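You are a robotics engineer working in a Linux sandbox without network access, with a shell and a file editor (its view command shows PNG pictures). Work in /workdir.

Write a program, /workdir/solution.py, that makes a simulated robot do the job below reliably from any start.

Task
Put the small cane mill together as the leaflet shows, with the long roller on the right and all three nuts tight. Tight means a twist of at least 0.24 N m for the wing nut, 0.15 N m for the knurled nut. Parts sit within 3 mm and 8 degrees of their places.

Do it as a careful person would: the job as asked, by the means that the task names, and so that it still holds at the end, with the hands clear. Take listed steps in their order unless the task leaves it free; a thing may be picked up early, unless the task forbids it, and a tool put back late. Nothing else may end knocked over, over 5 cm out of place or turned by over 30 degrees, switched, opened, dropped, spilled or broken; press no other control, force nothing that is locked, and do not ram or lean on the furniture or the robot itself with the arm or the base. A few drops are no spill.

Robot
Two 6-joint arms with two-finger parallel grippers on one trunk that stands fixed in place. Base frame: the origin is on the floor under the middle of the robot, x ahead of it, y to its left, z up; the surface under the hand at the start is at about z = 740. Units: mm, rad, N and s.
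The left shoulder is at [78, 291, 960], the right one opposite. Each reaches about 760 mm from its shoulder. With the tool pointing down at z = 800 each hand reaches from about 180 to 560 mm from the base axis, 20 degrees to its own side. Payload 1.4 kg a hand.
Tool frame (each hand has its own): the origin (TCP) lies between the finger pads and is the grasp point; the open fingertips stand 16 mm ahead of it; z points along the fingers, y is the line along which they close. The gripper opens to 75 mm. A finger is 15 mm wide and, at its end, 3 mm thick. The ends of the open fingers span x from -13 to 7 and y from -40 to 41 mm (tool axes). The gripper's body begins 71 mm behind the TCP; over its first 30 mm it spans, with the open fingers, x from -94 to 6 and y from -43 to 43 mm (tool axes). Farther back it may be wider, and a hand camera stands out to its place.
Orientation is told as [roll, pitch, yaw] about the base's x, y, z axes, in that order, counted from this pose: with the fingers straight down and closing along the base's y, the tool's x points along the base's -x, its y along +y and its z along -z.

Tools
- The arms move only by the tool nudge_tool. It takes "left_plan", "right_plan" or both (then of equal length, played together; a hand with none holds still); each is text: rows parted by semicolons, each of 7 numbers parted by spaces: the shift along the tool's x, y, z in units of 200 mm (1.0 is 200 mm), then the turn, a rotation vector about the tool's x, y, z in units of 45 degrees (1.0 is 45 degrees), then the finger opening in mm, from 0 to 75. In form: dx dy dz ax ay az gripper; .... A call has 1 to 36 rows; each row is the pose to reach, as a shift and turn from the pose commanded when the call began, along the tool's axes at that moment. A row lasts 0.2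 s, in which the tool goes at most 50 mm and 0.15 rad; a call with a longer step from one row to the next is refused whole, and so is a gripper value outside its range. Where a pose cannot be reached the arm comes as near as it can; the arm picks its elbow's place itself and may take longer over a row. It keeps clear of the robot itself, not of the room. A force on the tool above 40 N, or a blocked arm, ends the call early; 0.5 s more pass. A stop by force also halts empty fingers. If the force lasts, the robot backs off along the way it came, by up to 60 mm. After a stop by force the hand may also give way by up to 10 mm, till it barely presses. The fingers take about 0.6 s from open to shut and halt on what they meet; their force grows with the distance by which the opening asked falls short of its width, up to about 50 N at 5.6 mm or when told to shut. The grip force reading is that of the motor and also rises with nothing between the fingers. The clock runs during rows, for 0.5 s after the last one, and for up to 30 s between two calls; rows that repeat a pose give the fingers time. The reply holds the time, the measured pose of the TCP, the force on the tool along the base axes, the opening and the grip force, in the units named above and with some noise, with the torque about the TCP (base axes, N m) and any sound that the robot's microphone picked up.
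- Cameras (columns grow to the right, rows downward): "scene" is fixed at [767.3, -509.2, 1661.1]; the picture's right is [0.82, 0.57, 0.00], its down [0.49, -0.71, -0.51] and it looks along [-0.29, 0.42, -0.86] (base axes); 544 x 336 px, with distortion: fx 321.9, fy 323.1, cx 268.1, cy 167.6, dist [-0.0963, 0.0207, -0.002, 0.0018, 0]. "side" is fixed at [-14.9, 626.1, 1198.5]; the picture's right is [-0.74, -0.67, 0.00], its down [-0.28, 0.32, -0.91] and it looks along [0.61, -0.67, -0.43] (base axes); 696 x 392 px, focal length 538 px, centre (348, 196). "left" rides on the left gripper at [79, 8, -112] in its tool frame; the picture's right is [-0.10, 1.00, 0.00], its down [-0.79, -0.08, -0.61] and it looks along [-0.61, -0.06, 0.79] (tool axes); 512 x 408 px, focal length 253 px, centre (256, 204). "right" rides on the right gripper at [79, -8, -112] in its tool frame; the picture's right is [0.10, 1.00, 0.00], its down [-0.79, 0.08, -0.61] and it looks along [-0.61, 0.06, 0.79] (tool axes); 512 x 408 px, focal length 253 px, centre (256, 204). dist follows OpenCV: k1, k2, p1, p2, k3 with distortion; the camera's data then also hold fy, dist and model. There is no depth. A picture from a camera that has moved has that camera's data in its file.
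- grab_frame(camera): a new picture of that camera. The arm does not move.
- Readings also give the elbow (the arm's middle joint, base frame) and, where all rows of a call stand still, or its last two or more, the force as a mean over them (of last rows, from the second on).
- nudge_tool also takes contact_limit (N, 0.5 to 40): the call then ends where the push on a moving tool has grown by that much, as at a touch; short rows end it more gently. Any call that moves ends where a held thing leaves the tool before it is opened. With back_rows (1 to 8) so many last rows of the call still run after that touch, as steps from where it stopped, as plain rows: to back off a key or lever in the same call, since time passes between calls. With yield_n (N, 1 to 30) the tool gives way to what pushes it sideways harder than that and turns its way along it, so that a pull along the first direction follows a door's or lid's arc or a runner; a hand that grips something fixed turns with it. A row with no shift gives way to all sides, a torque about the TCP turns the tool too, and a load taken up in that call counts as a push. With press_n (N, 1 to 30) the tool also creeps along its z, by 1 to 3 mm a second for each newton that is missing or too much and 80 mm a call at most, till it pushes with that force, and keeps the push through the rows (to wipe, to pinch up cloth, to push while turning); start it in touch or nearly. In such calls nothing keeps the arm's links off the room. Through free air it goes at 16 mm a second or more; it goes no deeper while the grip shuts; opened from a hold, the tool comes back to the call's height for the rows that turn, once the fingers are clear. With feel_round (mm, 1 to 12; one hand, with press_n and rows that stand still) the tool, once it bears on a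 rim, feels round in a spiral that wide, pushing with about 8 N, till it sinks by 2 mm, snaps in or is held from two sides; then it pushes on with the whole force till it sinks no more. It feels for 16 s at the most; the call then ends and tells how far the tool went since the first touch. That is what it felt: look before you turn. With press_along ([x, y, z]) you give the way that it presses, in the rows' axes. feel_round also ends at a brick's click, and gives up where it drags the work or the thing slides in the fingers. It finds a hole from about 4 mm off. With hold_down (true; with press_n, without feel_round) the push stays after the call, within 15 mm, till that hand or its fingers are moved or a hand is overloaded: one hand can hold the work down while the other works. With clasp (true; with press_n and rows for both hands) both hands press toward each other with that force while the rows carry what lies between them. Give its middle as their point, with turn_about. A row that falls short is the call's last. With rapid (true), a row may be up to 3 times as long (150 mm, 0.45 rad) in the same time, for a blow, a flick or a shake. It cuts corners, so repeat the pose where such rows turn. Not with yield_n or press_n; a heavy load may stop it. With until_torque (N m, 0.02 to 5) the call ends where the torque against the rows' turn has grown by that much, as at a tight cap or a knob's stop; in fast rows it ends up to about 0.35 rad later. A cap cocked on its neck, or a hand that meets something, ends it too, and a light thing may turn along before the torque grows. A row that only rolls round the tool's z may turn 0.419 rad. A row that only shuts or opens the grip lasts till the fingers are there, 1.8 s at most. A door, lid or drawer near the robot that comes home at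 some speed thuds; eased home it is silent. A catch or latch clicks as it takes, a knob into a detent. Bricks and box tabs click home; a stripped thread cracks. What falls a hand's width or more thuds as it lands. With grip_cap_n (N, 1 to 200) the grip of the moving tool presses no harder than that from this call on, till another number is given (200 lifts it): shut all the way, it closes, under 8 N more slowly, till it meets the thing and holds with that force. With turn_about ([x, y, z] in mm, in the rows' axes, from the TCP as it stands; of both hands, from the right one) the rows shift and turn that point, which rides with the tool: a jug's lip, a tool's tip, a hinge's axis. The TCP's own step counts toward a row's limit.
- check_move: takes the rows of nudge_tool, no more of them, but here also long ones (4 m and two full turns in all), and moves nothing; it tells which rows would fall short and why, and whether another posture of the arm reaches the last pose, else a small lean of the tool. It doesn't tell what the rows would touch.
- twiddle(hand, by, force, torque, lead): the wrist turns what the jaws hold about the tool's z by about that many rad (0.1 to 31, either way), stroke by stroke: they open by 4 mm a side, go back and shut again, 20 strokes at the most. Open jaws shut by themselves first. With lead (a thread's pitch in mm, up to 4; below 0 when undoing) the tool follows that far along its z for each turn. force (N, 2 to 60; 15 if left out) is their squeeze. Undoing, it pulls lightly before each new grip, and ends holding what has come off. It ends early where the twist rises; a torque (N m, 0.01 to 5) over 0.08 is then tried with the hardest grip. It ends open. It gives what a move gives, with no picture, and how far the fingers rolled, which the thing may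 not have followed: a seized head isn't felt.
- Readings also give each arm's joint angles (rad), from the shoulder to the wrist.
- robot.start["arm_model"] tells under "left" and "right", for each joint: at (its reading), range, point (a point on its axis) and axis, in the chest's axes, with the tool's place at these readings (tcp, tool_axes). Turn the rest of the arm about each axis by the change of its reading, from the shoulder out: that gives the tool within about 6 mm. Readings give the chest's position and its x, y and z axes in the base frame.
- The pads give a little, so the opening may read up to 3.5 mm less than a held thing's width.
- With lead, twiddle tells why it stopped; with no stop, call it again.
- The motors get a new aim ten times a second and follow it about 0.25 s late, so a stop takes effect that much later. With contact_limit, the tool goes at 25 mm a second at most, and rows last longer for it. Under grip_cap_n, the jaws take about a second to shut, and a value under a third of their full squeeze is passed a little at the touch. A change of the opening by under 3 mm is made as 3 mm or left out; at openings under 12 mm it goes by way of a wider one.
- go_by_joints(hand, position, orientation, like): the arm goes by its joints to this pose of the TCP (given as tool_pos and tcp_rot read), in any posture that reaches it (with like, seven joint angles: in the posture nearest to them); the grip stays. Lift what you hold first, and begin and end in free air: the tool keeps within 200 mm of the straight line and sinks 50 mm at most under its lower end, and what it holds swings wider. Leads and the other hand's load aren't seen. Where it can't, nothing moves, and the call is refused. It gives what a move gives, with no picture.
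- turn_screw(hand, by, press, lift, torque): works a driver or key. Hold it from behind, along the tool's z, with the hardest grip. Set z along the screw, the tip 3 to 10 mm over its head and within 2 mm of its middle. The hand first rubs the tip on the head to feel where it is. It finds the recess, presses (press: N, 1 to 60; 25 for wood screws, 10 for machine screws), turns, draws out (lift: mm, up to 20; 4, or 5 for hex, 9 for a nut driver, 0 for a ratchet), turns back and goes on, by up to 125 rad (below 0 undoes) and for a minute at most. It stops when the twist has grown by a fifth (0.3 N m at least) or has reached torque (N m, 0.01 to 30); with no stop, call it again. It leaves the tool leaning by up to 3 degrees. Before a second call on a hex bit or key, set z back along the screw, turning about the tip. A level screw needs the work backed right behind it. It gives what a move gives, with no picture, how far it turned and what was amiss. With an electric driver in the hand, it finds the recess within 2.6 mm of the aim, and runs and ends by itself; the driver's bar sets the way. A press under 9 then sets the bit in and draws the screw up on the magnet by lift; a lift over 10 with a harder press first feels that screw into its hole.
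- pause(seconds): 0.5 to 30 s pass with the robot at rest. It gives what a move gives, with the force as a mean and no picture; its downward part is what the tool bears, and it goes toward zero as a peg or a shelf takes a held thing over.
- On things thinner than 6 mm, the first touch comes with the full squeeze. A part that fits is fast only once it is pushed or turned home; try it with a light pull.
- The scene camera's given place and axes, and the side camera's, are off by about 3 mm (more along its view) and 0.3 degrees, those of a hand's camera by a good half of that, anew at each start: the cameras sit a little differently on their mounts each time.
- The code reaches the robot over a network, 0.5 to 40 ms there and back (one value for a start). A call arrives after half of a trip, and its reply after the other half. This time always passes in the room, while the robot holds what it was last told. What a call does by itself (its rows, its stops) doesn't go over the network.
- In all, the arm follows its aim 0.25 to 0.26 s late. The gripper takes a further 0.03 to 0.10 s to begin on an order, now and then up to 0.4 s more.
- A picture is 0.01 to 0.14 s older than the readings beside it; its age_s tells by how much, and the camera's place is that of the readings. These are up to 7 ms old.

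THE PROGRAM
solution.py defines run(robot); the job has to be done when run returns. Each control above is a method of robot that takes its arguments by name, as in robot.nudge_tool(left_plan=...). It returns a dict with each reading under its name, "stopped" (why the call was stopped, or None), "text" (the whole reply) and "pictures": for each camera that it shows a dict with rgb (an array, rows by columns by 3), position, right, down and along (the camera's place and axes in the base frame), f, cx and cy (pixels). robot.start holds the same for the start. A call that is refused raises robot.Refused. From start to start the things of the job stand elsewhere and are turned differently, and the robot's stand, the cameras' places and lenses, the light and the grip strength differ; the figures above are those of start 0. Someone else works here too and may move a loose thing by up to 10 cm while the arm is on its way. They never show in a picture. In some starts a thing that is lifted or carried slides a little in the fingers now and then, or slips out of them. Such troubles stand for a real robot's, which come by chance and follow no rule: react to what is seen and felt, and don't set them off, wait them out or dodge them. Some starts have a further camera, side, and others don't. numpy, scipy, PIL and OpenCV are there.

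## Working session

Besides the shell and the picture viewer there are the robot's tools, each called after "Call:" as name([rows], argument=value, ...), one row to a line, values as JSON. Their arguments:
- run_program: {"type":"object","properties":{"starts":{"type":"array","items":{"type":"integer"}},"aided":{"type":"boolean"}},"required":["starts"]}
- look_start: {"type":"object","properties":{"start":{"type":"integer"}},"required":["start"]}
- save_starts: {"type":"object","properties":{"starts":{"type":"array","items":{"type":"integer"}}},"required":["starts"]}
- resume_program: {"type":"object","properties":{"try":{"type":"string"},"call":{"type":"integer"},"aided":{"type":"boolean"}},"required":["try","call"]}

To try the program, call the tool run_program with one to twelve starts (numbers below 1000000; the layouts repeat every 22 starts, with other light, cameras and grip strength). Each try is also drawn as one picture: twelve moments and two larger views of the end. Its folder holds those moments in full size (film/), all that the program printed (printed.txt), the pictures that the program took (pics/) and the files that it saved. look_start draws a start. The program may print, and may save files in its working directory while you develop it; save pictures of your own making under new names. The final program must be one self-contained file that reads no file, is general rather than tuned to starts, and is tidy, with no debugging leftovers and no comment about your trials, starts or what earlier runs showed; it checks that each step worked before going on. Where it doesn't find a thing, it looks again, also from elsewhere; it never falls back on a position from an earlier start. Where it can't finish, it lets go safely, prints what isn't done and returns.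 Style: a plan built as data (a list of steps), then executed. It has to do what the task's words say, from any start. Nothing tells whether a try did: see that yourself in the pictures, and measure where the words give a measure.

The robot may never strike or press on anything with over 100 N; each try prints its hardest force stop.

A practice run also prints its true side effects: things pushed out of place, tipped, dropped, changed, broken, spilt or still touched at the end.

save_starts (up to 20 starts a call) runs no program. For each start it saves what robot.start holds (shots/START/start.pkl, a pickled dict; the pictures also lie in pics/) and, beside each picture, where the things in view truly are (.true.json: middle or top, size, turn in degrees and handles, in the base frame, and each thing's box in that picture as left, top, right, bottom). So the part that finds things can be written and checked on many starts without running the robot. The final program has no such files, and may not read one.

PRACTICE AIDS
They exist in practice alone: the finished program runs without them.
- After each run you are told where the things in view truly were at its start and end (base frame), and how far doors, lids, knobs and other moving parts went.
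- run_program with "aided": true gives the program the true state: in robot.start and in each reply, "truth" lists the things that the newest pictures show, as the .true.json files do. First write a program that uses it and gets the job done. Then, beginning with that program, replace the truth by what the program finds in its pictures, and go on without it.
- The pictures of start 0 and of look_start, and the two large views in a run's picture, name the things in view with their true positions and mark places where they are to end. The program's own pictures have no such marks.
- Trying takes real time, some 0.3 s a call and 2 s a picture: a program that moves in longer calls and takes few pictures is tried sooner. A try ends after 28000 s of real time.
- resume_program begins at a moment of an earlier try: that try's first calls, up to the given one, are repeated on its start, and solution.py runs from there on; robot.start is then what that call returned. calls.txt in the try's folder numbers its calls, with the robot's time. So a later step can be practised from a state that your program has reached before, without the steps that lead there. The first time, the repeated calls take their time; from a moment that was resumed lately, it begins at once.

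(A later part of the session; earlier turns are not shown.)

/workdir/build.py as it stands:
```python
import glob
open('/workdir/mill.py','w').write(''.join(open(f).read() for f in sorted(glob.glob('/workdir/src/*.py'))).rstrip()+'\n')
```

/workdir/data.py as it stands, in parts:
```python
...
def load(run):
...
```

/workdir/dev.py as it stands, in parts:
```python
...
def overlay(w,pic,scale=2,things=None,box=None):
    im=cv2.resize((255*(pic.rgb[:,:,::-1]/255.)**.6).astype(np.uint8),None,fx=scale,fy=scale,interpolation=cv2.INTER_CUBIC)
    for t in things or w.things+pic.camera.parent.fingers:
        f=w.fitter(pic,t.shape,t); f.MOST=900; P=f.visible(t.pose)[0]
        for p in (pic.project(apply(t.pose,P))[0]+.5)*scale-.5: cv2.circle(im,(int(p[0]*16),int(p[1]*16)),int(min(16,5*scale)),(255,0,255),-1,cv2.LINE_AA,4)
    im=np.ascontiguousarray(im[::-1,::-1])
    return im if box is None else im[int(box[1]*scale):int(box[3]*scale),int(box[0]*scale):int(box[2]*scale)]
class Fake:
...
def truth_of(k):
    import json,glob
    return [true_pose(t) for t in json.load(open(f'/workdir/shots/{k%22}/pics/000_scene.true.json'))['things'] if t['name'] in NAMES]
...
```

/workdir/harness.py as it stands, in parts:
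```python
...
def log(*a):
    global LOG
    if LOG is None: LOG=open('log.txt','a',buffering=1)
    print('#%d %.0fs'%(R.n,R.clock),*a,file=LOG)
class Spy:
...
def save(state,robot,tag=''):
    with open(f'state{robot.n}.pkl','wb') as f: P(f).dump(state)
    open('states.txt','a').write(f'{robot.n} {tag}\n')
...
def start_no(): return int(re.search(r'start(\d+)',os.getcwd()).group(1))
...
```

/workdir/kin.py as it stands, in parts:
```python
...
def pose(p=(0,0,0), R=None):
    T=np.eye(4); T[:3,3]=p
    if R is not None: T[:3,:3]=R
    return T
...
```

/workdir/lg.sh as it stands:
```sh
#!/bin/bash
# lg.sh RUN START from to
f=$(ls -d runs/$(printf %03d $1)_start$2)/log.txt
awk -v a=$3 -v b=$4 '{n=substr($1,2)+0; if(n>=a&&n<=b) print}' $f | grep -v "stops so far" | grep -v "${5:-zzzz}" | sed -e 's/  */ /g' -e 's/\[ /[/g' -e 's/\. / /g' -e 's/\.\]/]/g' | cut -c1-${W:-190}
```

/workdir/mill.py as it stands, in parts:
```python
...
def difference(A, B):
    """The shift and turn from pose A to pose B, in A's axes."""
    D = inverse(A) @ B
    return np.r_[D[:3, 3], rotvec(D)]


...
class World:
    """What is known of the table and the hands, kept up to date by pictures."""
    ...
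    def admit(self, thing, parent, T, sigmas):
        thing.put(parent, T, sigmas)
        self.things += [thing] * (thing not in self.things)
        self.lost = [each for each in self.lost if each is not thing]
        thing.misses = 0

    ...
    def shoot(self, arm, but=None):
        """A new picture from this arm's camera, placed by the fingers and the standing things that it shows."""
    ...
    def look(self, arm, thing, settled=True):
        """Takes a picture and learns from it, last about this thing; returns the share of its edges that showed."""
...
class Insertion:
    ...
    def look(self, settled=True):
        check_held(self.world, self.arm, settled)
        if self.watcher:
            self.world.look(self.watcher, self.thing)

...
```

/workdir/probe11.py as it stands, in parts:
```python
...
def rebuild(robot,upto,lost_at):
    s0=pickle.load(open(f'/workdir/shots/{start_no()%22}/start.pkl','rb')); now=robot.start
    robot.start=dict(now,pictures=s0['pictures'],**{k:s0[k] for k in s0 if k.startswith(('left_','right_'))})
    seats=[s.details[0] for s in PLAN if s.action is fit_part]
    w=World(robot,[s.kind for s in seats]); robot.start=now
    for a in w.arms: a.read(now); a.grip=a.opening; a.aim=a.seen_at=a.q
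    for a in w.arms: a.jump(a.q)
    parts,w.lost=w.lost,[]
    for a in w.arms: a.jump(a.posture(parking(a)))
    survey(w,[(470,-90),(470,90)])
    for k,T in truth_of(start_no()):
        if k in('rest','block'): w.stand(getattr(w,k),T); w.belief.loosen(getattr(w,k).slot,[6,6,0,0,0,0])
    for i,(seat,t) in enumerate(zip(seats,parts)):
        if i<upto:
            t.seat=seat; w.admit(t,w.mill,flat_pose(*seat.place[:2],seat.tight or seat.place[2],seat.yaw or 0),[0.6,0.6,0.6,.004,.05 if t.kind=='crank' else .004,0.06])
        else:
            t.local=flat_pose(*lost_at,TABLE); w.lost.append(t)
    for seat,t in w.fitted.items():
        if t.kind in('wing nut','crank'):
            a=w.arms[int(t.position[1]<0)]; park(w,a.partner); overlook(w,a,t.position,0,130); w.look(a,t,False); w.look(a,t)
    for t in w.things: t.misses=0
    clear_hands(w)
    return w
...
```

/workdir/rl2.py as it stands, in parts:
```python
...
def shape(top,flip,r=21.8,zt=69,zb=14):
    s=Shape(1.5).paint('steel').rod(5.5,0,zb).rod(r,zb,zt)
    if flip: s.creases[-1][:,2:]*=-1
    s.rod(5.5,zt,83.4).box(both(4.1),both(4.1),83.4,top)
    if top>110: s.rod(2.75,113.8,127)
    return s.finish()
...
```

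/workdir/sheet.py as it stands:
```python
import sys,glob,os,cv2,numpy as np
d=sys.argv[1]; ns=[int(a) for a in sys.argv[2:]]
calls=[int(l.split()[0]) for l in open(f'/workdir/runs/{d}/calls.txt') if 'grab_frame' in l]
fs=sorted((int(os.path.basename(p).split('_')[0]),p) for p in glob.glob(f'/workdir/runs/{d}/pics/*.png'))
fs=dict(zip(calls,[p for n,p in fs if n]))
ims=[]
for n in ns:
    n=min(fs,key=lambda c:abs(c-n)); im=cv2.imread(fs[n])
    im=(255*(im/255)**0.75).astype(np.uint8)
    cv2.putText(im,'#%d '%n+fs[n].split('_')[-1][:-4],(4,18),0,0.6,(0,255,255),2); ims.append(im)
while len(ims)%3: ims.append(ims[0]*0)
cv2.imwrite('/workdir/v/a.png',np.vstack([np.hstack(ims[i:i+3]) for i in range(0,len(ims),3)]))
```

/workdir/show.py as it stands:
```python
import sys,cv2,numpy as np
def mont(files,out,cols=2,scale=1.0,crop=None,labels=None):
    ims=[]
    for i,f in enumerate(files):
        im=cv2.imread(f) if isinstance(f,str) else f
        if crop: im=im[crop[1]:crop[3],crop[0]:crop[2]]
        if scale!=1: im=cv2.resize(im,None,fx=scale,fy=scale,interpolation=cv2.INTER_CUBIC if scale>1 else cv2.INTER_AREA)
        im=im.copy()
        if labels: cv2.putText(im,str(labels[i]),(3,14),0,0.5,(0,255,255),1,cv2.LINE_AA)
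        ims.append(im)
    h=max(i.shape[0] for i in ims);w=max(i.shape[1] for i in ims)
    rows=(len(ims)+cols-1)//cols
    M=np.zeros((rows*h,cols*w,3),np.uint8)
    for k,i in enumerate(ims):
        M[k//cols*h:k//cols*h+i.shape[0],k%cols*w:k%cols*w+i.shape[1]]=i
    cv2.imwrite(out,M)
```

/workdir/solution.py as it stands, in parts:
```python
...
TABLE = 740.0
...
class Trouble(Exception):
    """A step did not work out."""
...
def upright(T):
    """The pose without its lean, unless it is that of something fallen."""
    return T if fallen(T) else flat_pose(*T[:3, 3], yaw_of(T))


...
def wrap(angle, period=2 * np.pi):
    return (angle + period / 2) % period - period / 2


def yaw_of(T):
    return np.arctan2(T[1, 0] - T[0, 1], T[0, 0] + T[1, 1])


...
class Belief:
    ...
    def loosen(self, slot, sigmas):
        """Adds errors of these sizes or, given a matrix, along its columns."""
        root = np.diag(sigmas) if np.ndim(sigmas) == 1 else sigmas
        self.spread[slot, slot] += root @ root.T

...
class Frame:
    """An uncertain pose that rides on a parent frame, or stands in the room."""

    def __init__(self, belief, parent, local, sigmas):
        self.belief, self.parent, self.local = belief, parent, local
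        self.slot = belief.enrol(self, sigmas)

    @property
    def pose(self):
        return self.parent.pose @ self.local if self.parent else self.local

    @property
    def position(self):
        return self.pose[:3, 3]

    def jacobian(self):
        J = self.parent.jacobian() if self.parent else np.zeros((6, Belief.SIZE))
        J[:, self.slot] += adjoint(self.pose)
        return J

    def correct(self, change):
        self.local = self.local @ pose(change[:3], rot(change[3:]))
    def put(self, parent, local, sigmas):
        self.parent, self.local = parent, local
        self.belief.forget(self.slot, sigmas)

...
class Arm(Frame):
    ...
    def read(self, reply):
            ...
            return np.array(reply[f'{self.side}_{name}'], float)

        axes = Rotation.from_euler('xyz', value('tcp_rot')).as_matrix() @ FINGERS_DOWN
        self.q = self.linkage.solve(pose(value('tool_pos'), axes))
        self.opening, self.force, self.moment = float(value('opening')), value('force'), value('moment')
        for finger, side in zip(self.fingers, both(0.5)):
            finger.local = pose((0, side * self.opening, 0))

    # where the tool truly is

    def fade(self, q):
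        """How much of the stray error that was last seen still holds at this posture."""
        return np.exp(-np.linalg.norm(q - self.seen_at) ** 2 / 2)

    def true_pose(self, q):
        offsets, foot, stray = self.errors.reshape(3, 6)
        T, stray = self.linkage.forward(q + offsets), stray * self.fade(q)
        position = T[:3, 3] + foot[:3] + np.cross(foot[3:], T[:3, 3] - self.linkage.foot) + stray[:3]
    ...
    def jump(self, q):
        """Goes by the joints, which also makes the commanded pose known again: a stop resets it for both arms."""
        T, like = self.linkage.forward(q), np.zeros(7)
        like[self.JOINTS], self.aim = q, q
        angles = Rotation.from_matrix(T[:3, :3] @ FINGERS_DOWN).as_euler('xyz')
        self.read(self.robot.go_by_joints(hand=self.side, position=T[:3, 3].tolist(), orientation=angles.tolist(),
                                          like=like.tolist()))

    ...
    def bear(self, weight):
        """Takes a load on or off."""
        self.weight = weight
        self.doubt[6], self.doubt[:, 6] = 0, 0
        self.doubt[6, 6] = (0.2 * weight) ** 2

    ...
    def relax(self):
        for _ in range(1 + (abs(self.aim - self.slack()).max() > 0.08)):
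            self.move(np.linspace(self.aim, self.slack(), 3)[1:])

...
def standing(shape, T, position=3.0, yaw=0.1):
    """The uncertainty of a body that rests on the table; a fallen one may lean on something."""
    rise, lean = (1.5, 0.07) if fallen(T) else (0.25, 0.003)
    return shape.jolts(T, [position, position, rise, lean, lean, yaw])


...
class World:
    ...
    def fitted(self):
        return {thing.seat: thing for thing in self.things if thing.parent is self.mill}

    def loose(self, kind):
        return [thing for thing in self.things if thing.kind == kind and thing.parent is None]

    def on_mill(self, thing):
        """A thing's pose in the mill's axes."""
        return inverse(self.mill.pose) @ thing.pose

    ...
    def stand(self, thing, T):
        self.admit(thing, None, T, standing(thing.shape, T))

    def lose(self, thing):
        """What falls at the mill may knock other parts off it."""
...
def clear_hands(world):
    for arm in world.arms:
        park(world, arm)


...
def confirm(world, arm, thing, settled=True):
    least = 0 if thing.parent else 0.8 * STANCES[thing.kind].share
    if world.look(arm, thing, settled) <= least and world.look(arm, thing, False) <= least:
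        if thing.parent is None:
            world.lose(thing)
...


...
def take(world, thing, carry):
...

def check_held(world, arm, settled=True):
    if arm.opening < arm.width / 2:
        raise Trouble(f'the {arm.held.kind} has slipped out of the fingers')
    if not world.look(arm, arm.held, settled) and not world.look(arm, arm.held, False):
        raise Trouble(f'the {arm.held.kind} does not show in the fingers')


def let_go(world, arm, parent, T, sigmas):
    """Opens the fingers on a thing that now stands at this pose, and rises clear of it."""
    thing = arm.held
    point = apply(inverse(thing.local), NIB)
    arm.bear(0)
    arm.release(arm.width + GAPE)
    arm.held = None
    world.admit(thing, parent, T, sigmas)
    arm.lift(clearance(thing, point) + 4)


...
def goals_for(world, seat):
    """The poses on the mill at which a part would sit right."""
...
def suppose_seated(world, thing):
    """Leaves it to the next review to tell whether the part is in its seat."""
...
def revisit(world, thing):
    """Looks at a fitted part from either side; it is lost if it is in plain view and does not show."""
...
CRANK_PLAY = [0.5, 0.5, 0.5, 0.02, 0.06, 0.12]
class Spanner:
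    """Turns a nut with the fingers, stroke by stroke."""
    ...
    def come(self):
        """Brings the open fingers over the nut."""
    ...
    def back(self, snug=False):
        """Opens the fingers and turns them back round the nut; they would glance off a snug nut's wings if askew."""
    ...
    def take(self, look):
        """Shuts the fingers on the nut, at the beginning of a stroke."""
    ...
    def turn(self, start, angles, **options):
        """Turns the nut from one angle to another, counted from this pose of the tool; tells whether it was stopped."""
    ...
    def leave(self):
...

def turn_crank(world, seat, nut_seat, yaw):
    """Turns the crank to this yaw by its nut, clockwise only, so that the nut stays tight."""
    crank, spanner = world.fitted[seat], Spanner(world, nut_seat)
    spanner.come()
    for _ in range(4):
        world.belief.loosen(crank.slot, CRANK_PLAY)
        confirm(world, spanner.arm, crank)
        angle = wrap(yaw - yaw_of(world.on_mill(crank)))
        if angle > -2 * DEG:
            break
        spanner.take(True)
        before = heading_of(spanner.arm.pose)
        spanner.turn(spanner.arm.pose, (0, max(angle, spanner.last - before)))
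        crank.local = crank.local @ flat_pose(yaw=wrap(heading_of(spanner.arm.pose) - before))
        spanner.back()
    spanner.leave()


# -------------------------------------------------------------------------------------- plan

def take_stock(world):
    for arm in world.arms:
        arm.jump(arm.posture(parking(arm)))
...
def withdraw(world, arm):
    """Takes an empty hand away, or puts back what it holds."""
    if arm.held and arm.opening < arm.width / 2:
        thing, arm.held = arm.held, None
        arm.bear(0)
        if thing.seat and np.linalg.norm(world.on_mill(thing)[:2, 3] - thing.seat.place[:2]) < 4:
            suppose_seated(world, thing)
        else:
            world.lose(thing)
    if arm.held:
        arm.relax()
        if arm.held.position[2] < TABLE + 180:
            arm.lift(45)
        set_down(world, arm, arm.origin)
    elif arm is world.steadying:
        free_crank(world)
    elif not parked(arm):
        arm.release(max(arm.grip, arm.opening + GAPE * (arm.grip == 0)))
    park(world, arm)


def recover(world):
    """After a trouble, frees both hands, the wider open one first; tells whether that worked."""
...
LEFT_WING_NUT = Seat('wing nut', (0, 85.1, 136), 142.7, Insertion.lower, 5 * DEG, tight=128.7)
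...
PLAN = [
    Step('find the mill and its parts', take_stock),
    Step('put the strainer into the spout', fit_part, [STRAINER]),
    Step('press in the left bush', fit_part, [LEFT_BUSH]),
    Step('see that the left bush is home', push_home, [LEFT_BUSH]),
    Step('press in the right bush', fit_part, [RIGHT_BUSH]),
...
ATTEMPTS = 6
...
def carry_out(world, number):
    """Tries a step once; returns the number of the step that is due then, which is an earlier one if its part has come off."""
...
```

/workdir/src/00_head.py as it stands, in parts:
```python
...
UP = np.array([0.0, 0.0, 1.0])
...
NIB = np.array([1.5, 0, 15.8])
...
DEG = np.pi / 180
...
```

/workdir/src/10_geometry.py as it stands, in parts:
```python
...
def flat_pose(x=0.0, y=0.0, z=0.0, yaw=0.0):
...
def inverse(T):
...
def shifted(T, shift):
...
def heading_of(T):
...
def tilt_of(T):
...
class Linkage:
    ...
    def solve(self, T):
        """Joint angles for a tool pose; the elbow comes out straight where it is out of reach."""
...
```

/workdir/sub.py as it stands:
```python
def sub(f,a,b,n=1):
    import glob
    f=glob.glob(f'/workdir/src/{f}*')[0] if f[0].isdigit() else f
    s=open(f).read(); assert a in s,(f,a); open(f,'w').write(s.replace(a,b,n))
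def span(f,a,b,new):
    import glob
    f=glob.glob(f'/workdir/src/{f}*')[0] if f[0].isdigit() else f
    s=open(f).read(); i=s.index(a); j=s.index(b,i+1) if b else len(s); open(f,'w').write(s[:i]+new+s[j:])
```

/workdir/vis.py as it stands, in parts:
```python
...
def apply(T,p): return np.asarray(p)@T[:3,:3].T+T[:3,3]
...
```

Call:
resume_program(try="075_start69", call=333, aided=true)

```text
start 69: the program ran to its end; ended at 498 s after 2 calls; force stops 0; side effects: moenda nut0 is still touched; picture: runs/076_start69/film.png
truly, at the start (base frame, mm): brass bush middle [538.0, 106.0, 750.0], turned -71.0 degrees; short roller middle [629.0, 177.0, 799.0], turned -78.0 degrees; mill gear middle [605.0, -232.0, 749.0], turned -114.0 degrees; brass bush middle [461.0, 175.0, 750.0], turned -69.0 degrees; long roller middle [643.0, 106.0, 811.0], turned -78.0 degrees; mill gear middle [618.0, -325.0, 749.0], turned -107.0 degrees; bridge plate middle [365.0, 88.0, 757.0], turned -80.0 degrees; mill crank middle [526.0, -249.0, 770.0], turned -86.0 degrees; drain strainer middle [434.0, 251.0, 755.0], turned -107.0 degrees; wing nut middle [422.0, -111.0, 750.0], turned -32.0 degrees; wing nut middle [423.0, -227.0, 750.0], turned 16.0 degrees; knurled nut middle [442.0, -341.0, 747.0], turned -77.0 degrees; bridge rest middle [365.0, 88.0, 746.0], turned -80.0 degrees; drilled block middle [636.0, 141.0, 751.0], turned -78.0 degrees
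truly, at the end (base frame, mm): brass bush middle [535.0, -74.0, 791.0], turned -56.0 degrees; short roller middle [535.0, -27.0, 838.0], turned -120.0 degrees; mill gear middle [605.0, -232.0, 749.0], turned -114.0 degrees; brass bush middle [535.0, -26.0, 791.0], turned -99.0 degrees; long roller middle [535.0, -74.0, 850.0], turned -135.0 degrees; mill gear middle [618.0, -325.0, 749.0], turned -107.0 degrees; bridge plate middle [535.0, -50.0, 863.0], turned -90.0 degrees; mill crank middle [526.0, -249.0, 770.0], turned -86.0 degrees; drain strainer middle [476.0, -51.0, 795.0], turned -132.0 degrees; wing nut middle [535.0, 34.0, 900.0], turned 8.0 degrees; wing nut middle [423.0, -227.0, 750.0], turned 16.0 degrees; knurled nut middle [442.0, -341.0, 747.0], turned -77.0 degrees; drilled block middle [633.0, 142.0, 751.0], turned -79.0 degrees; bridge rest middle [365.0, 88.0, 746.0], turned -80.0 degrees; cane mill leaflet middle [823.0, -64.0, 873.0], turned -96.0 degrees
{'stopped': None, 'left_tool_pos': [522.2, 30.9, 927.8], 'left_opening': 2.3, 'right_tool_pos': [307.8, -385.1, 1020.7], 'right_opening': 74.9}
left [([535.0, 34.0, 900.0], 4, 8.0), ([423.0, -227.0, 750.0], 0, 16.0)]
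right [([535.0, 34.0, 900.0], 4, 8.0), ([423.0, -227.0, 750.0], 0, 16.0)]
```

```bash
cd /workdir && cp old/mill075.py solution.py; cat miss.py | head -50; ls runs | tail -3; ls runs/076*/pics
```

```text
from dev import *
import collections
class C: pass
def looks(d):
    with open(d+'/looks.pkl','rb') as f:
        while True:
            try: yield pickle.load(f)
            except EOFError: return
out=[]
for st in sys.argv[2:]:
  for e in looks(f'runs/{sys.argv[1]}_start{st}'):
    c=C(); c.pose=e['cam']; p=Picture(dict(rgb=cv2.imdecode(e['png'],1)[:,:,::-1],**e['lens']),c)
    M=[T for k,T in e['things'] if k=='mill']
    if not M: continue
    for k,T in e['things']:
        L=inverse(M[0])@T
        if k=='mill' or L[2,3]<30 or np.hypot(*L[:2,3])>100 or any(T is F or np.allclose(T,F) for _,F in e['focus']): continue
        f=Fitter(p,SHAPES[k],[(SHAPES[a],b) for a,b in e['things']+e['hands'] if b is not T])
        fit=f.fit(T,np.diag(np.square([.4]*3+[.006]*3)))
        if fit: out.append((int(st),e['n'],e['side'][0],k+('L' if L[1,3]>8 else 'R' if L[1,3]<-8 else ''),fit.count,fit.share,f.greenness(fit.pose)))
pickle.dump(out,open(f'miss{sys.argv[2]}.pkl','wb'))
075_start78
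075_start79
076_start69
377_left.json
377_left.png
378_right.json
378_right.png
```

View /workdir/runs/076_start69/pics/377_left.png

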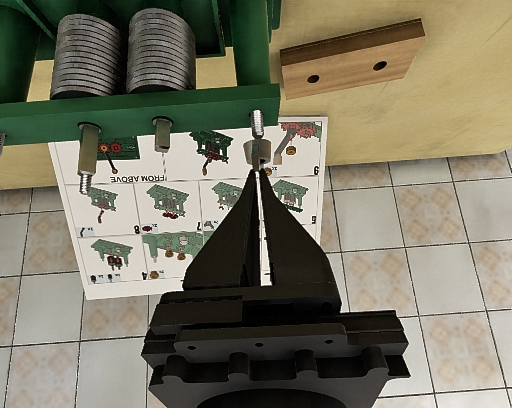

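```bash
cd /workdir && cp runs/076_start69/pics/377_left.* v/ && grep -h "set_grip" runs/0[56]*/log.txt | awk '{print $NF}' | sort -n | head -20 | tr '\n' ' '; grep -h "fingers shut to" runs/*/printed.txt | sort | uniq -c; cat > wn1.py <<'E'
from dev import *
import json
j=json.load(open('v/377_left.json')); rgb=cv2.imread('v/377_left.png')[:,:,::-1]
def setup(seed):
    w=World(Fake(pickle.load(open('shots/3/start.pkl','rb'))),['wing nut']); a=w.left
    cam=pose(j['position'],Rotation.from_matrix(np.transpose([j['right'],j['down'],j['along']])).as_matrix())
    a.q=a.aim=a.linkage.solve(cam@inverse(a.camera.local)); a.opening=2.3
    for f,s in zip(a.fingers,(-.5,.5)): f.local=pose((0,s*a.opening,0))
    w.robot.grab_frame=lambda camera: {'pictures':{'left':dict(j,rgb=rgb)}}
    w.shoot(a); w.shoot(a)
    t=w.lost[0]; T=flat_pose(*(apply(a.pose,NIB)-4*UP),heading_of(a.pose)); r=np.random.default_rng(seed)
    T=shifted(T,r.normal(size=3)*[.7,.1,1]*(seed>0))
    w.admit(t,a,inverse(a.pose)@T,[.4]*3+[.01]*3); a.held=t; a.width=15.5
    return w,a,t,T
if __name__=='__main__':
  for seed in range(8):
    w,a,t,T=setup(seed); s=[]
    for k in range(2): s.append((round(w.look(a,t,False),2),difference(T,t.pose)*[1,1,1,57,57,57]))
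    print('tilt %.0f'%(tilt_of(a.pose)/DEG),s)
  cv2.imwrite('v/a.png',overlay(w,w.shoot(a),4,box=(200,190,310,290)))
E
python3 wn1.py
```

```text
0.0 7.7 7.7 7.7 7.7 7.7 7.7 7.7 7.7 7.7 7.7 7.7 7.7 7.7 7.7 7.7 7.7 7.8 7.8 7.8       4   the fingers shut to 16 mm on the bush
      6   the fingers shut to 24 mm on the bush
      1   the fingers shut to 25 mm on the bush
      3   the fingers shut to 35 mm on the gear
      1 0 ok #22 27s; 1 ok #64 96s; 2 ok #102 156s; 3 ok #102 156s; 4 ok #146 223s; 5 ok #146 223s; 6 ok #187 291s; 7 ok #187 291s; 8 ok #230 358s; 9 ok #230 358s; 10 ok #276 436s; 11 ok #313 492s; 12 ok #436 836s; 13 ok #475 893s; 14 ok #597 1228s;   the fingers shut to 35 mm on the gear
      1 15 ok #654 1314s;   the fingers shut to 35 mm on the gear
tilt 40 [(np.float64(0.56), array([  4.64,   0.41, -16.73,  -0.91,   2.67,   3.66])), (np.float64(0.61), array([  5.3 ,   0.41, -17.01,  -0.98,   2.73,   3.86]))]
tilt 40 [(np.float64(0.62), array([  4.43,   0.35, -17.06,  -1.13,   2.38,   3.81])), (np.float64(0.61), array([  5.18,   0.35, -17.39,  -1.09,   2.61,   3.97]))]
tilt 40 [(np.float64(0.59), array([  4.85,   0.47, -16.47,  -0.94,   2.57,   3.73])), (np.float64(0.63), array([  5.43,   0.47, -16.7 ,  -0.96,   2.65,   3.88]))]
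tilt 40 [(np.float64(0.57), array([  4.07,   0.74, -17.48,  -1.07,   2.58,   3.79])), (np.float64(0.61), array([  4.5 ,   0.75, -17.67,  -1.15,   2.64,   4.01]))]
tilt 40 [(np.float64(0.56), array([  4.92,   0.4 , -18.31,  -1.01,   2.61,   3.74])), (np.float64(0.62), array([  5.64,   0.39, -18.62,  -1.05,   2.73,   3.9 ]))]
tilt 40 [(np.float64(0.38), array([ 1.62,  0.85,  2.69, -1.16,  3.9 , -1.4 ])), (np.float64(0.58), array([  3.74,   0.57, -15.91,  -1.2 ,   2.65,   3.8 ]))]
tilt 40 [(np.float64(0.56), array([  4.  ,   0.31, -14.22,  -0.89,   2.7 ,   3.68])), (np.float64(0.6), array([  4.65,   0.3 , -14.5 ,  -0.96,   2.77,   3.87]))]
tilt 40 [(np.float64(0.59), array([  4.71,   0.38, -16.5 ,  -1.05,   2.64,   3.76])), (np.float64(0.61), array([  5.43,   0.38, -16.81,  -1.1 ,   2.76,   3.98]))]
```

```bash
cd /workdir && for s in 68 70 71 72 73 74 75 76 77 78 79; do echo -n "$s "; tail -28 runs/075_start$s/calls.txt | awk '{printf "%s", substr($4,1,2)=="go"?"J":substr($4,1,1)}'; echo; done; for f in runs/0[67]*/log.txt; do awk '/turn the crank/{p=1} p&&/look . crank|drag/{printf "%s | ", $0}' $f | sed -e 's/#[0-9]* [0-9]*s //g' -e 's/look . crank OK [^l]*l[^l]*l[^l]*lean [0-9.]* //g' -e 's/drag . moved \[[^]]*\] //g' -e 's/F \[[^]]*\] //g' | cut -c1-200; echo; done | grep -v '^$'
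```

```text
68 gnnncnJcngngngngngnnnnggncnJ
70 ngngnnnngngnnnnggncnJcnggcnJ
71 ngnnnngngngnnnngngnnnnggncnJ
72 gngnnncnJcngngngngnnnnggncnJ
73 nngngnnncnJcngngngnnnnggncnJ
74 nngngnnncnJcngngngnnnnggncnJ
75 nngngnnncnJcngngngnnnnggncnJ
76 nJcngngngngnnnngngnnnnggncnJ
77 nngngnnncnJcngngngnnnnggncnJ
78 nJcngngngngnnnnggncnJcnggcnJ
79 ncnJcngngngnnnngngnnnnggncnJ
look r crank  NO 0.13/100 mill 0.48 [  0.5 -24.4 149.9] lean 5.1 yaw 45  | look r crank uns NO 0.09/111 mill 0.49 [  0.5 -24.4 149.9] lean 5.1 yaw 45  | look r crank  NO 0.17/114 mill 0.49 [  0.5 -24.
look r crank  OK 0.44/260 mill 0.59 [ -1.  -24.3 151. ] lean 0.4 yaw 40  | turn -24 M [0.04 0.22 0.19] open 24.3 | look r crank  OK 0.64/260 mill 0.60 [ -0.8 -24.8 150.6] lean 0.6 yaw 14  | 
look r crank  OK 0.49/260 mill 0.70 [ -0.4 -24.4 150.9] lean 1.2 yaw 40  | turn -24 M [0.08 0.01 0.26] open 23.0 | look r crank  OK 0.65/260 mill 0.66 [ -0.5 -25.  150.3] lean 0.6 yaw 16  | 
look r crank  OK 0.50/260 mill 0.63 [ -0.7 -24.5 150.7] lean 0.5 yaw 39  | turn -23 M [-0.07  0.09  0.21] open 24.8 | look r crank  OK 0.68/260 mill 0.66 [ -0.7 -25.1 150.4] lean 0.4 yaw 16  | 
look r crank  OK 0.49/254 mill 0.71 [  0.5 -25.1 150.8] lean 4.1 yaw 43  | turn -27 M [0.08 0.02 0.24] open 24.6 | look r crank  OK 0.60/260 mill 0.73 [ -0.2 -25.6 150.6] lean 1.2 yaw 17  | 
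look r crank  OK 0.59/234 mill 0.69 [ -0.1 -24.8 149.5] lean 0.9 yaw 43  | turn -27 M [0.05 0.02 0.23] open 23.3 | look r crank  OK 0.67/260 mill 0.65 [ -0.5 -24.9 149.7] lean 0.4 yaw 26  | turn -10 M
look r crank  OK 0.49/236 mill 0.61 [ -0.2 -25.3 150.6] lean 1.0 yaw 46  | turn -29 M [-0.05  0.06  0.24] open 23.0 | look r crank  OK 0.69/260 mill 0.66 [ -0.3 -25.3 149.9] lean 0.1 yaw 16  | 
look r crank  OK 0.45/238 mill 0.59 [ -0.6 -24.9 150.8] lean 2.6 yaw 45  | turn -28 M [-0.02  0.05  0.23] open 24.8 | look r crank  OK 0.60/260 mill 0.58 [ -0.8 -25.1 150.6] lean 0.4 yaw 18  | 
look r crank  OK 0.47/154 mill 0.57 [ -0.6 -23.5 148.6] lean 2.4 yaw 46  | turn -29 M [ 0.11 -0.07  0.26] open 24.7 | look r crank  OK 0.58/260 mill 0.61 [ -0.6 -23.2 149.1] lean 0.6 yaw 15  | 
look r crank  OK 0.44/228 mill 0.61 [ -0.5 -25.1 150.1] lean 0.7 yaw 46  | turn -29 M [-0.05  0.03  0.26] open 23.2 | look r crank  OK 0.62/260 mill 0.58 [ -0.7 -25.5 149.8] lean 0.3 yaw 26  | turn -9
look r crank  OK 0.47/166 mill 0.68 [  0.  -24.7 149.4] lean 0.9 yaw 46  | turn -30 M [ 0.03 -0.01  0.22] open 24.4 | look r crank  OK 0.65/260 mill 0.66 [ -0.5 -24.9 149.5] lean 0.2 yaw 16  | 
look r crank  OK 0.57/260 mill 0.71 [ -0.3 -24.2 149.3] lean 0.6 yaw 43  | turn -27 M [-0.02  0.12  0.19] open 24.6 | look r crank  OK 0.68/260 mill 0.71 [ -0.4 -24.8 149.6] lean 0.3 yaw 16  | 
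look r crank  OK 0.53/260 mill 0.69 [  0.  -25.2 149.7] lean 0.6 yaw 43 | err [ 1.7 -2.9  1.1] tilt 0 yaw 43.0 | turn -27 M [-0.07  0.11  0.22] open 24.6 | look r crank  OK 0.65/260 mill 0.65 [ -0.  -
```

View /workdir/v/a.png

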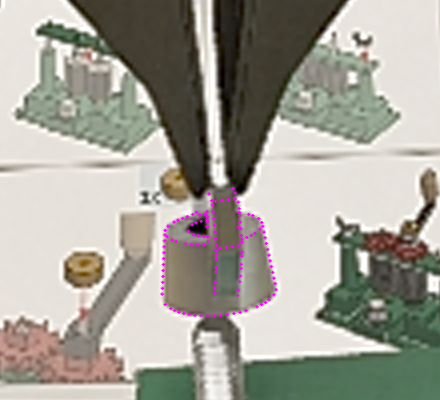

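```bash
cd /workdir && python3 - <<'E'
from sub import *
sub('50','''    # where the tool truly is
''','''    @property
    def shut(self):
        """Tells whether the fingers have met, with nothing between them."""
        return self.opening < 1

    # where the tool truly is
''')
span('80','def check_held','def let_go','''def check_held(world, arm, settled=True):
    """A thing that slides down may be caught again by a thin part near its top."""
    thing = arm.held
    if arm.shut:
        raise Trouble(f'the {thing.kind} has slipped out of the fingers')
    if arm.opening < arm.width / 2:
        slide = 0.8 * (thing.shape.high - apply(inverse(thing.local), NIB))[2]
        thing.local, arm.width, settled = thing.local @ pose(-slide * UP), arm.opening, False
        world.belief.loosen(thing.slot, [2, 0.3, 2, 0.02, 0.1, 0.05])
    if not world.look(arm, thing, settled) and not world.look(arm, thing, False):
        raise Trouble(f'the {thing.kind} does not show in the fingers')


''')
sub('95','''    if arm.held and arm.opening < arm.width / 2:
        thing, arm.held = arm.held, None
        arm.bear(0)
        if thing.seat and np.linalg.norm(world.on_mill(thing)[:2, 3] - thing.seat.place[:2]) < 4:
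            suppose_seated(world, thing)
        else:
            world.lose(thing)
    if arm.held:
        arm.relax()
''','''    if arm.held:
        arm.relax()
    if arm.held and arm.shut:
        thing, arm.held = arm.held, None
        arm.bear(0)
        if thing.seat and np.linalg.norm(world.on_mill(thing)[:2, 3] - thing.seat.place[:2]) < 12:
            suppose_seated(world, thing)
        else:
            world.lose(thing)
    if arm.held:
''')
span('90','def turn_crank',None,'''def turn_crank(world, seat, nut_seat, yaw):
    """Turns the crank to this yaw by its nut, clockwise only, so that the nut stays tight."""
    def way_left():
        world.belief.loosen(crank.slot, CRANK_PLAY)
        confirm(world, spanner.arm, crank)
        return min(0, wrap(yaw - yaw_of(world.on_mill(crank))))

    crank, spanner = world.fitted[seat], Spanner(world, nut_seat)
    spanner.come()
    for _ in range(4):
        if way_left() > -2.5 * DEG:
            break
        spanner.take(True)
        for share in (0.5, 1):
            angle, before = share * way_left(), heading_of(spanner.arm.pose)
            spanner.turn(spanner.arm.pose, (0, max(angle, spanner.last - before)))
            crank.local = crank.local @ flat_pose(yaw=wrap(heading_of(spanner.arm.pose) - before))
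        spanner.back()
    spanner.leave()


''')
E
python3 build.py; cat > probe12.py <<'E'
import sys; sys.path.insert(0,'/workdir')
from harness import *
import harness
def empty_seat(w,seat):
    t=w.loose(seat.kind)[0]; T=t.pose; t.seat=seat
    w.admit(t,w.mill,goals_for(w,seat)[0],[0]*6); suppose_seated(w,t); log('EMPTY SEAT TEST',seat.kind)
    mill.revisit(w,t); print('empty',seat.kind,'lost' if t in w.lost else 'KEPT'); t.seat=None; w.stand(t,upright(T))
    for x in w.things: x.misses=0
    clear_hands(w)
def onward(w,k,robot,last=99,skip=()):
    tries=Counter()
    while k<min(last+1,len(PLAN)):
        log('=====',k,PLAN[k].name); tries[k]+=1
        if tries[k]>ATTEMPTS: print(k,'FAILED'); recover(w); break
        if PLAN[k].action is fit_part and tries[k]==1 and k not in skip: empty_seat(w,PLAN[k].details[0])
        k=mill.carry_out(w,k); save((w,k),robot,'')
def run(robot):
    if start_no()!=69:
        harness.R=robot=Spy(robot,0)
        return onward(World(robot,[s.details[0].kind for s in PLAN if s.action is fit_part]),0,robot,12)
    harness.R=robot=Spy(robot,333)
    s0=pickle.load(open(f'/workdir/shots/{start_no()%22}/start.pkl','rb')); now=robot.start
    robot.start=dict(now,pictures=s0['pictures'],**{k:s0[k] for k in s0 if k.startswith(('left_','right_'))})
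    seats=[s.details[0] for s in PLAN if s.action is fit_part]
    w=World(robot,[s.kind for s in seats]); robot.start=now
    for a in w.arms: a.read(now); a.grip=a.opening*(a.opening>10); a.aim=a.seen_at=a.q
    for a in w.arms: a.jump(a.q)
    parts,w.lost=w.lost,[]; a=w.left
    for _ in range(2): p=w.shoot(a)
    G=flat_pose(535,-50,TABLE); w.mill.put(None,G,standing(w.mill.shape,G,2,.01)); w.things.append(w.mill)
    for _ in range(2): w.shoot(w.left); w.shoot(w.right)
    tr=truth_of(69)
    for k,T in tr:
        if k in('rest','block'): w.stand(getattr(w,k),T)
    for seat,t in list(zip(seats,parts))[:6]:
        t.seat=seat; w.admit(t,w.mill,flat_pose(*seat.place,seat.yaw or 0),[0.6,0.6,0.6,.004,.004,0.03])
    for t in parts[7:]:
        i=max((i for i,(k,T) in enumerate(tr) if k==t.kind),key=lambda i:-tr[i][1][1,3]); w.stand(t,tr.pop(i)[1])
    t=parts[6]; t.seat=LEFT_WING_NUT; T=flat_pose(*(apply(a.pose,NIB)-4*UP),heading_of(a.pose))
    w.admit(t,a,inverse(a.pose)@T,[.4]*3+[.01]*3); a.held,a.width,a.origin=t,15.5,flat_pose(422,-111,TABLE,-32*DEG); a.bear(.1)
    real=mill.travel
    def skip(*x): mill.travel=real
    mill.travel=skip; fetch=mill.fetch
    def once(*x): mill.fetch=fetch; return a,goals_for(w,LEFT_WING_NUT)[0]
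    mill.fetch=once
    onward(w,12,robot,skip=[12])
E
cp probe12.py solution.py; python3 - <<'E'
import sys; sys.path.insert(0,'/workdir')
from wn1 import *
for seed in range(10):
    w,a,t,T=setup(seed); check_held(w,a,False); print(difference(T,t.pose)*[1,1,1,57,57,57], round(w.look(a,t),2))
E
```

```text
[  1.68   0.59 -15.57  -0.56   2.95   3.54] 0.58
[  1.59   0.53 -15.96  -0.71   2.93   3.76] 0.58
[  1.74   0.64 -15.24  -0.66   2.94   3.65] 0.58
[  1.44   0.89 -16.44  -0.5    2.85   3.47] 0.58
[  1.78   0.58 -17.11  -0.71   3.12   3.67] 0.57
[  1.96   0.67 -15.21  -0.62   3.09   3.58] 0.57
[  1.45   0.46 -13.23  -0.61   2.97   3.64] 0.58
[  1.69   0.57 -15.31  -0.73   3.09   3.73] 0.58
[  2.19   0.64 -13.94  -0.72   3.1    3.66] 0.57
[  1.91   0.55 -13.8   -0.45   2.98   3.54] 0.56
```

Call:
resume_program(try="075_start69", call=333, aided=true)

```text
start 69: the program crashed; ended at 554 s after 41 calls; force stops 0; side effects: none; picture: runs/077_start69/film.png
truly, at the start (base frame, mm): brass bush middle [538.0, 106.0, 750.0], turned -71.0 degrees; short roller middle [629.0, 177.0, 799.0], turned -78.0 degrees; mill gear middle [605.0, -232.0, 749.0], turned -114.0 degrees; brass bush middle [461.0, 175.0, 750.0], turned -69.0 degrees; long roller middle [643.0, 106.0, 811.0], turned -78.0 degrees; mill gear middle [618.0, -325.0, 749.0], turned -107.0 degrees; bridge plate middle [365.0, 88.0, 757.0], turned -80.0 degrees; mill crank middle [526.0, -249.0, 770.0], turned -86.0 degrees; drain strainer middle [434.0, 251.0, 755.0], turned -107.0 degrees; wing nut middle [422.0, -111.0, 750.0], turned -32.0 degrees; wing nut middle [423.0, -227.0, 750.0], turned 16.0 degrees; knurled nut middle [442.0, -341.0, 747.0], turned -77.0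 degrees; bridge rest middle [365.0, 88.0, 746.0], turned -80.0 degrees; drilled block middle [636.0, 141.0, 751.0], turned -78.0 degrees
truly, at the end (base frame, mm): brass bush middle [535.0, -74.0, 791.0], turned -56.0 degrees; short roller middle [535.0, -27.0, 838.0], turned -120.0 degrees; mill gear middle [605.0, -232.0, 749.0], turned -114.0 degrees; brass bush middle [535.0, -26.0, 791.0], turned -99.0 degrees; long roller middle [535.0, -74.0, 850.0], turned -135.0 degrees; mill gear middle [618.0, -325.0, 749.0], turned -107.0 degrees; bridge plate middle [535.0, -50.0, 863.0], turned -90.0 degrees; mill crank middle [526.0, -249.0, 770.0], turned -86.0 degrees; drain strainer middle [476.0, -51.0, 795.0], turned -132.0 degrees; wing nut middle [341.0, 75.0, 747.0], turned 17.0 degrees; wing nut middle [423.0, -227.0, 750.0], turned 16.0 degrees; knurled nut middle [442.0, -341.0, 747.0], turned -77.0 degrees; bridge rest middle [353.0, 96.0, 746.0], turned -84.0 degrees; drilled block middle [633.0, 142.0, 751.0], turned -79.0 degrees; cane mill leaflet middle [823.0, -64.0, 873.0], turned -96.0 degrees
  the wing nut does not show in the fingers
  the wing nut does not show in the fingers
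  the wing nut does not show in the fingers
  the wing nut is not where it was
Traceback (most recent call last):
  File "solution.py", line 46, in run
    onward(w,12,robot,skip=[12])
    ~~~~~~^^^^^^^^^^^^^^^^^^^^^^
  File "solution.py", line 16, in onward
    k=mill.carry_out(w,k); save((w,k),robot,'')
  File "/workdir/mill.py", line 2485, in carry_out
    raise Trouble('the hands do not come free')
mill.Trouble: the hands do not come free
```

```bash
cd /workdir && cp old/mill075.py solution.py; W=220 ./lg.sh 77 69 333 400; python3 sheet.py 077_start69 336 342 344 348 352 360
```

```text
#336 499s shoot left fing 0.95 fing 0.84
#337 499s shoot left fing 0.95 fing 0.84
#338 499s shoot left fing 0.95 fing 0.84 mill 0.43
#339 499s shoot right fing 0.97 fing 0.72 mill 0.43
#340 499s shoot left fing 0.95 fing 0.84 mill 0.42
#341 499s shoot right fing 0.98 fing 0.72 mill 0.45
#341 499s ===== 12 put the left wing nut on
#342 499s look l wing nut uns OK 0.57/128 mill 0.68 [-6.9 83.4 164.9] lean 1.2 yaw 4 | err [-3 0.5 0.9] tilt 2 yaw 4.0
#343 503s key heard thud
#343 503s ease l miss [2.4 -1.4 1.2] [-0 -0.7 0.4] trail [-1 -2 6 -6 -5 -2] w 0.1 q3 1.26
#346 509s look l wing nut NO 0.09/128 mill 0.63 [2.4 83.4 154.1] lean 0.7 yaw 5 | err [196.2 -41.5 156.1] tilt 97 yaw 17.0
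#347 509s look l wing nut uns NO 0.08/128 mill 0.64 [2.4 83.4 154.1] lean 0.7 yaw 5 | err [196.2 -41.5 156.1] tilt 97 yaw 17.0
#347 509s TROUBLE the wing nut does not show in the fingers @ check_held < look < approach < run < fit_part
#350 516s travel r [300 -380 1020] miss [2 1 -1] cpu 0.3 sim 6
#353 522s glide l moved [1.5 -1.9 42.5] F [6.6 -4.3 1.8] open 13.8
#353 522s lift l 45.0 moved [1.5 -1.9 42.5] F [6.6 -4.3 1.8] open 13.8
#355 527s travel l [414 -106 783] miss [0 2 1] cpu 1.0 sim 5
#356 527s look l wing nut uns NO 0.18/126 mill 0.60 [-109.2 -57.8 24 ] lean 0.9 yaw -31 | err [2.9 119.1 23.9] tilt 0 yaw 16.0
#357 527s look l wing nut uns NO 0.19/125 mill 0.58 [-109.3 -57.7 24 ] lean 0.9 yaw -31 | err [3 118.9 23.8] tilt 0 yaw 16.0
#357 527s TROUBLE the wing nut does not show in the fingers @ check_held < set_down < withdraw
#359 532s glide l moved [0.7 -0 42.8] F [2.7 -3.1 -1.4] open 13.8
#359 532s lift l 45.0 moved [0.7 -0 42.8] F [2.7 -3.1 -1.4] open 13.8
#361 535s travel l [414 -106 783] miss [-1 7 -3] cpu 1.1 sim 3
#362 535s look l wing nut uns NO 0.21/128 mill 0.58 [-113.4 -52.8 22.1] lean 0.9 yaw -31 | err [-1 123.7 21.9] tilt 0 yaw 16.0
#363 535s look l wing nut uns NO 0.17/126 mill 0.59 [-113.3 -52.8 22.1] lean 0.9 yaw -31 | err [-1 123.7 21.8] tilt 0 yaw 16.0
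#363 535s TROUBLE the wing nut does not show in the fingers @ check_held < set_down < withdraw
#365 540s glide l moved [-0.9 0.8 42 ] F [-3.2 4.2 -1.1] open 13.8
#365 540s lift l 45.0 moved [-0.9 0.8 42 ] F [-3.2 4.2 -1.1] open 13.8
#367 543s travel l [414 -106 783] miss [-1 6 -3] cpu 1.2 sim 3
#368 543s look l wing nut uns OK 0.23/148 mill 0.59 [-113.4 -54.3 20.5] lean 0.4 yaw -32 | err [-1 122.2 20.3] tilt 0 yaw 16.0
#369 546s ease l miss [1.1 1.5 1 ] [0 0.1 0.3] trail [1 -0 6 -8 -5 -3] w 0.1 q3 1.60
#370 548s dip l 10.0 moved [-3.2 2.2 -10 ] F [-4.7 6.3 3.9] open 13.8
#372 553s glide l moved [0.9 0.8 31.4] F [1.2 -1.8 -1.2] open 33.8
#372 553s lift l 33.9 moved [0.9 0.8 31.4] F [1.2 -1.8 -1.2] open 33.8
#373 553s look l wing nut uns NO 0.07/184 mill 0.61 [-115.8 -56.3 0.3] lean 0.1 yaw -32 | err [-3.3 120.1 0 ] tilt 0 yaw 16.0
#374 553s look l wing nut uns NO 0.07/177 mill 0.63 [-115.9 -56.2 0.3] lean 0.1 yaw -32 | err [-3.3 120.1 0 ] tilt 0 yaw 16.0
#374 553s TROUBLE the wing nut is not where it was @ confirm < set_down < withdraw
```

View /workdir/v/a.png

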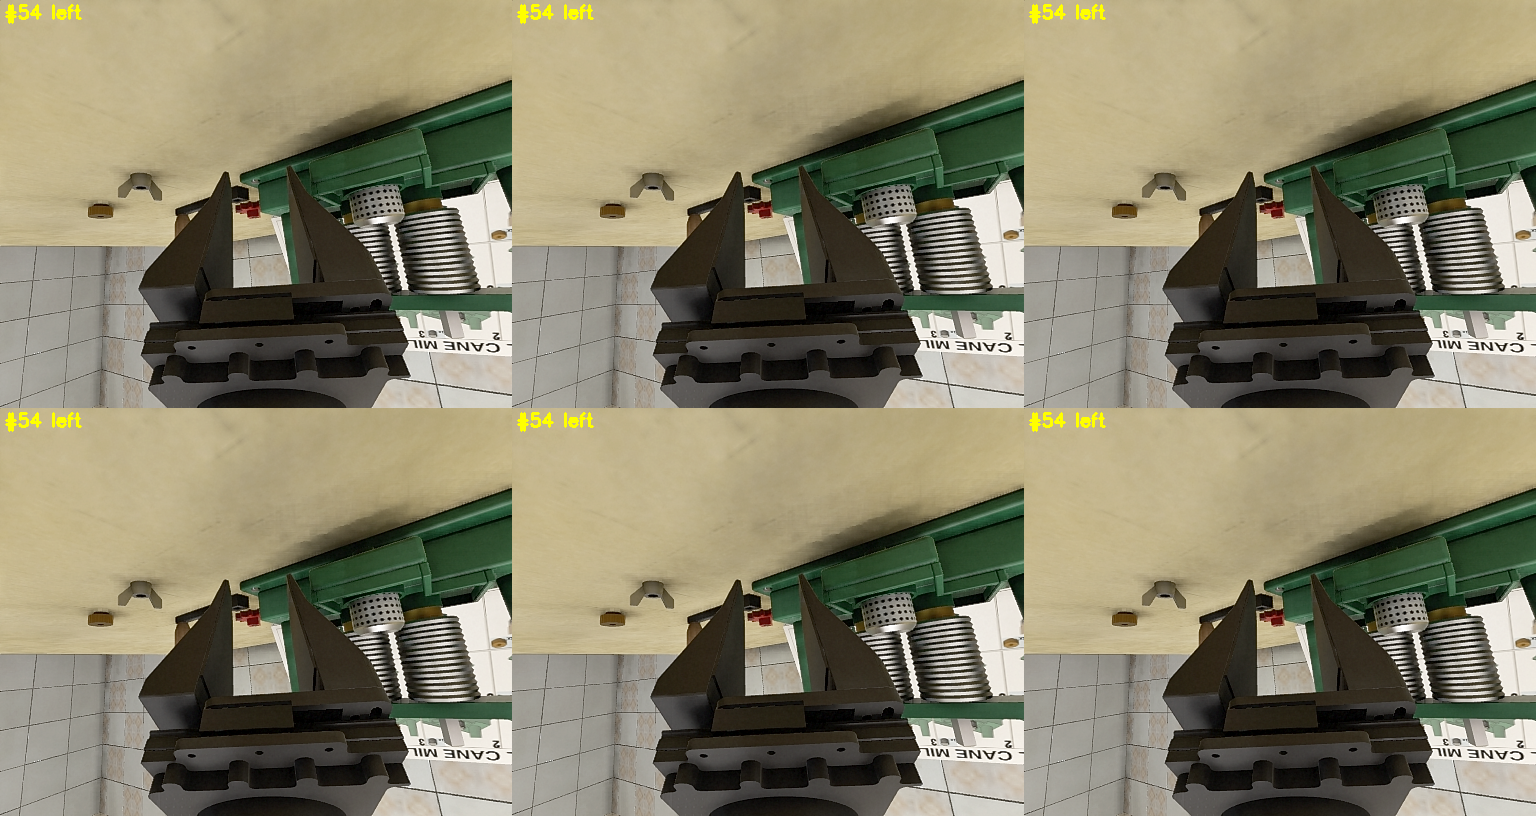

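```bash
cd /workdir && ls runs/077_start69/pics | head -8; head -5 runs/077_start69/calls.txt; head -5 runs/076_start69/calls.txt; python3 - <<'E'
import cv2,glob,numpy as np
fs=sorted(glob.glob('/workdir/runs/077_start69/pics/*left.png'))
ims=[cv2.resize(cv2.imread(f)[90:230,190:330],None,fx=3,fy=3) for f in ['/workdir/v/377_left.png',fs[0],fs[4]]]
cv2.imwrite('/workdir/v/a.png',np.hstack(ims))
E
```

```text
380_left.json
380_left.png
381_left.json
381_left.png
382_left.json
382_left.png
383_right.json
383_right.png
1 1.2 s go_by_joints
2 2.6 s go_by_joints
3 2.8 s check_move
4 6.8 s nudge_tool
5 6.8 s grab_frame
1 1.2 s go_by_joints
2 2.6 s go_by_joints
3 2.8 s check_move
4 6.8 s nudge_tool
5 6.8 s grab_frame
```

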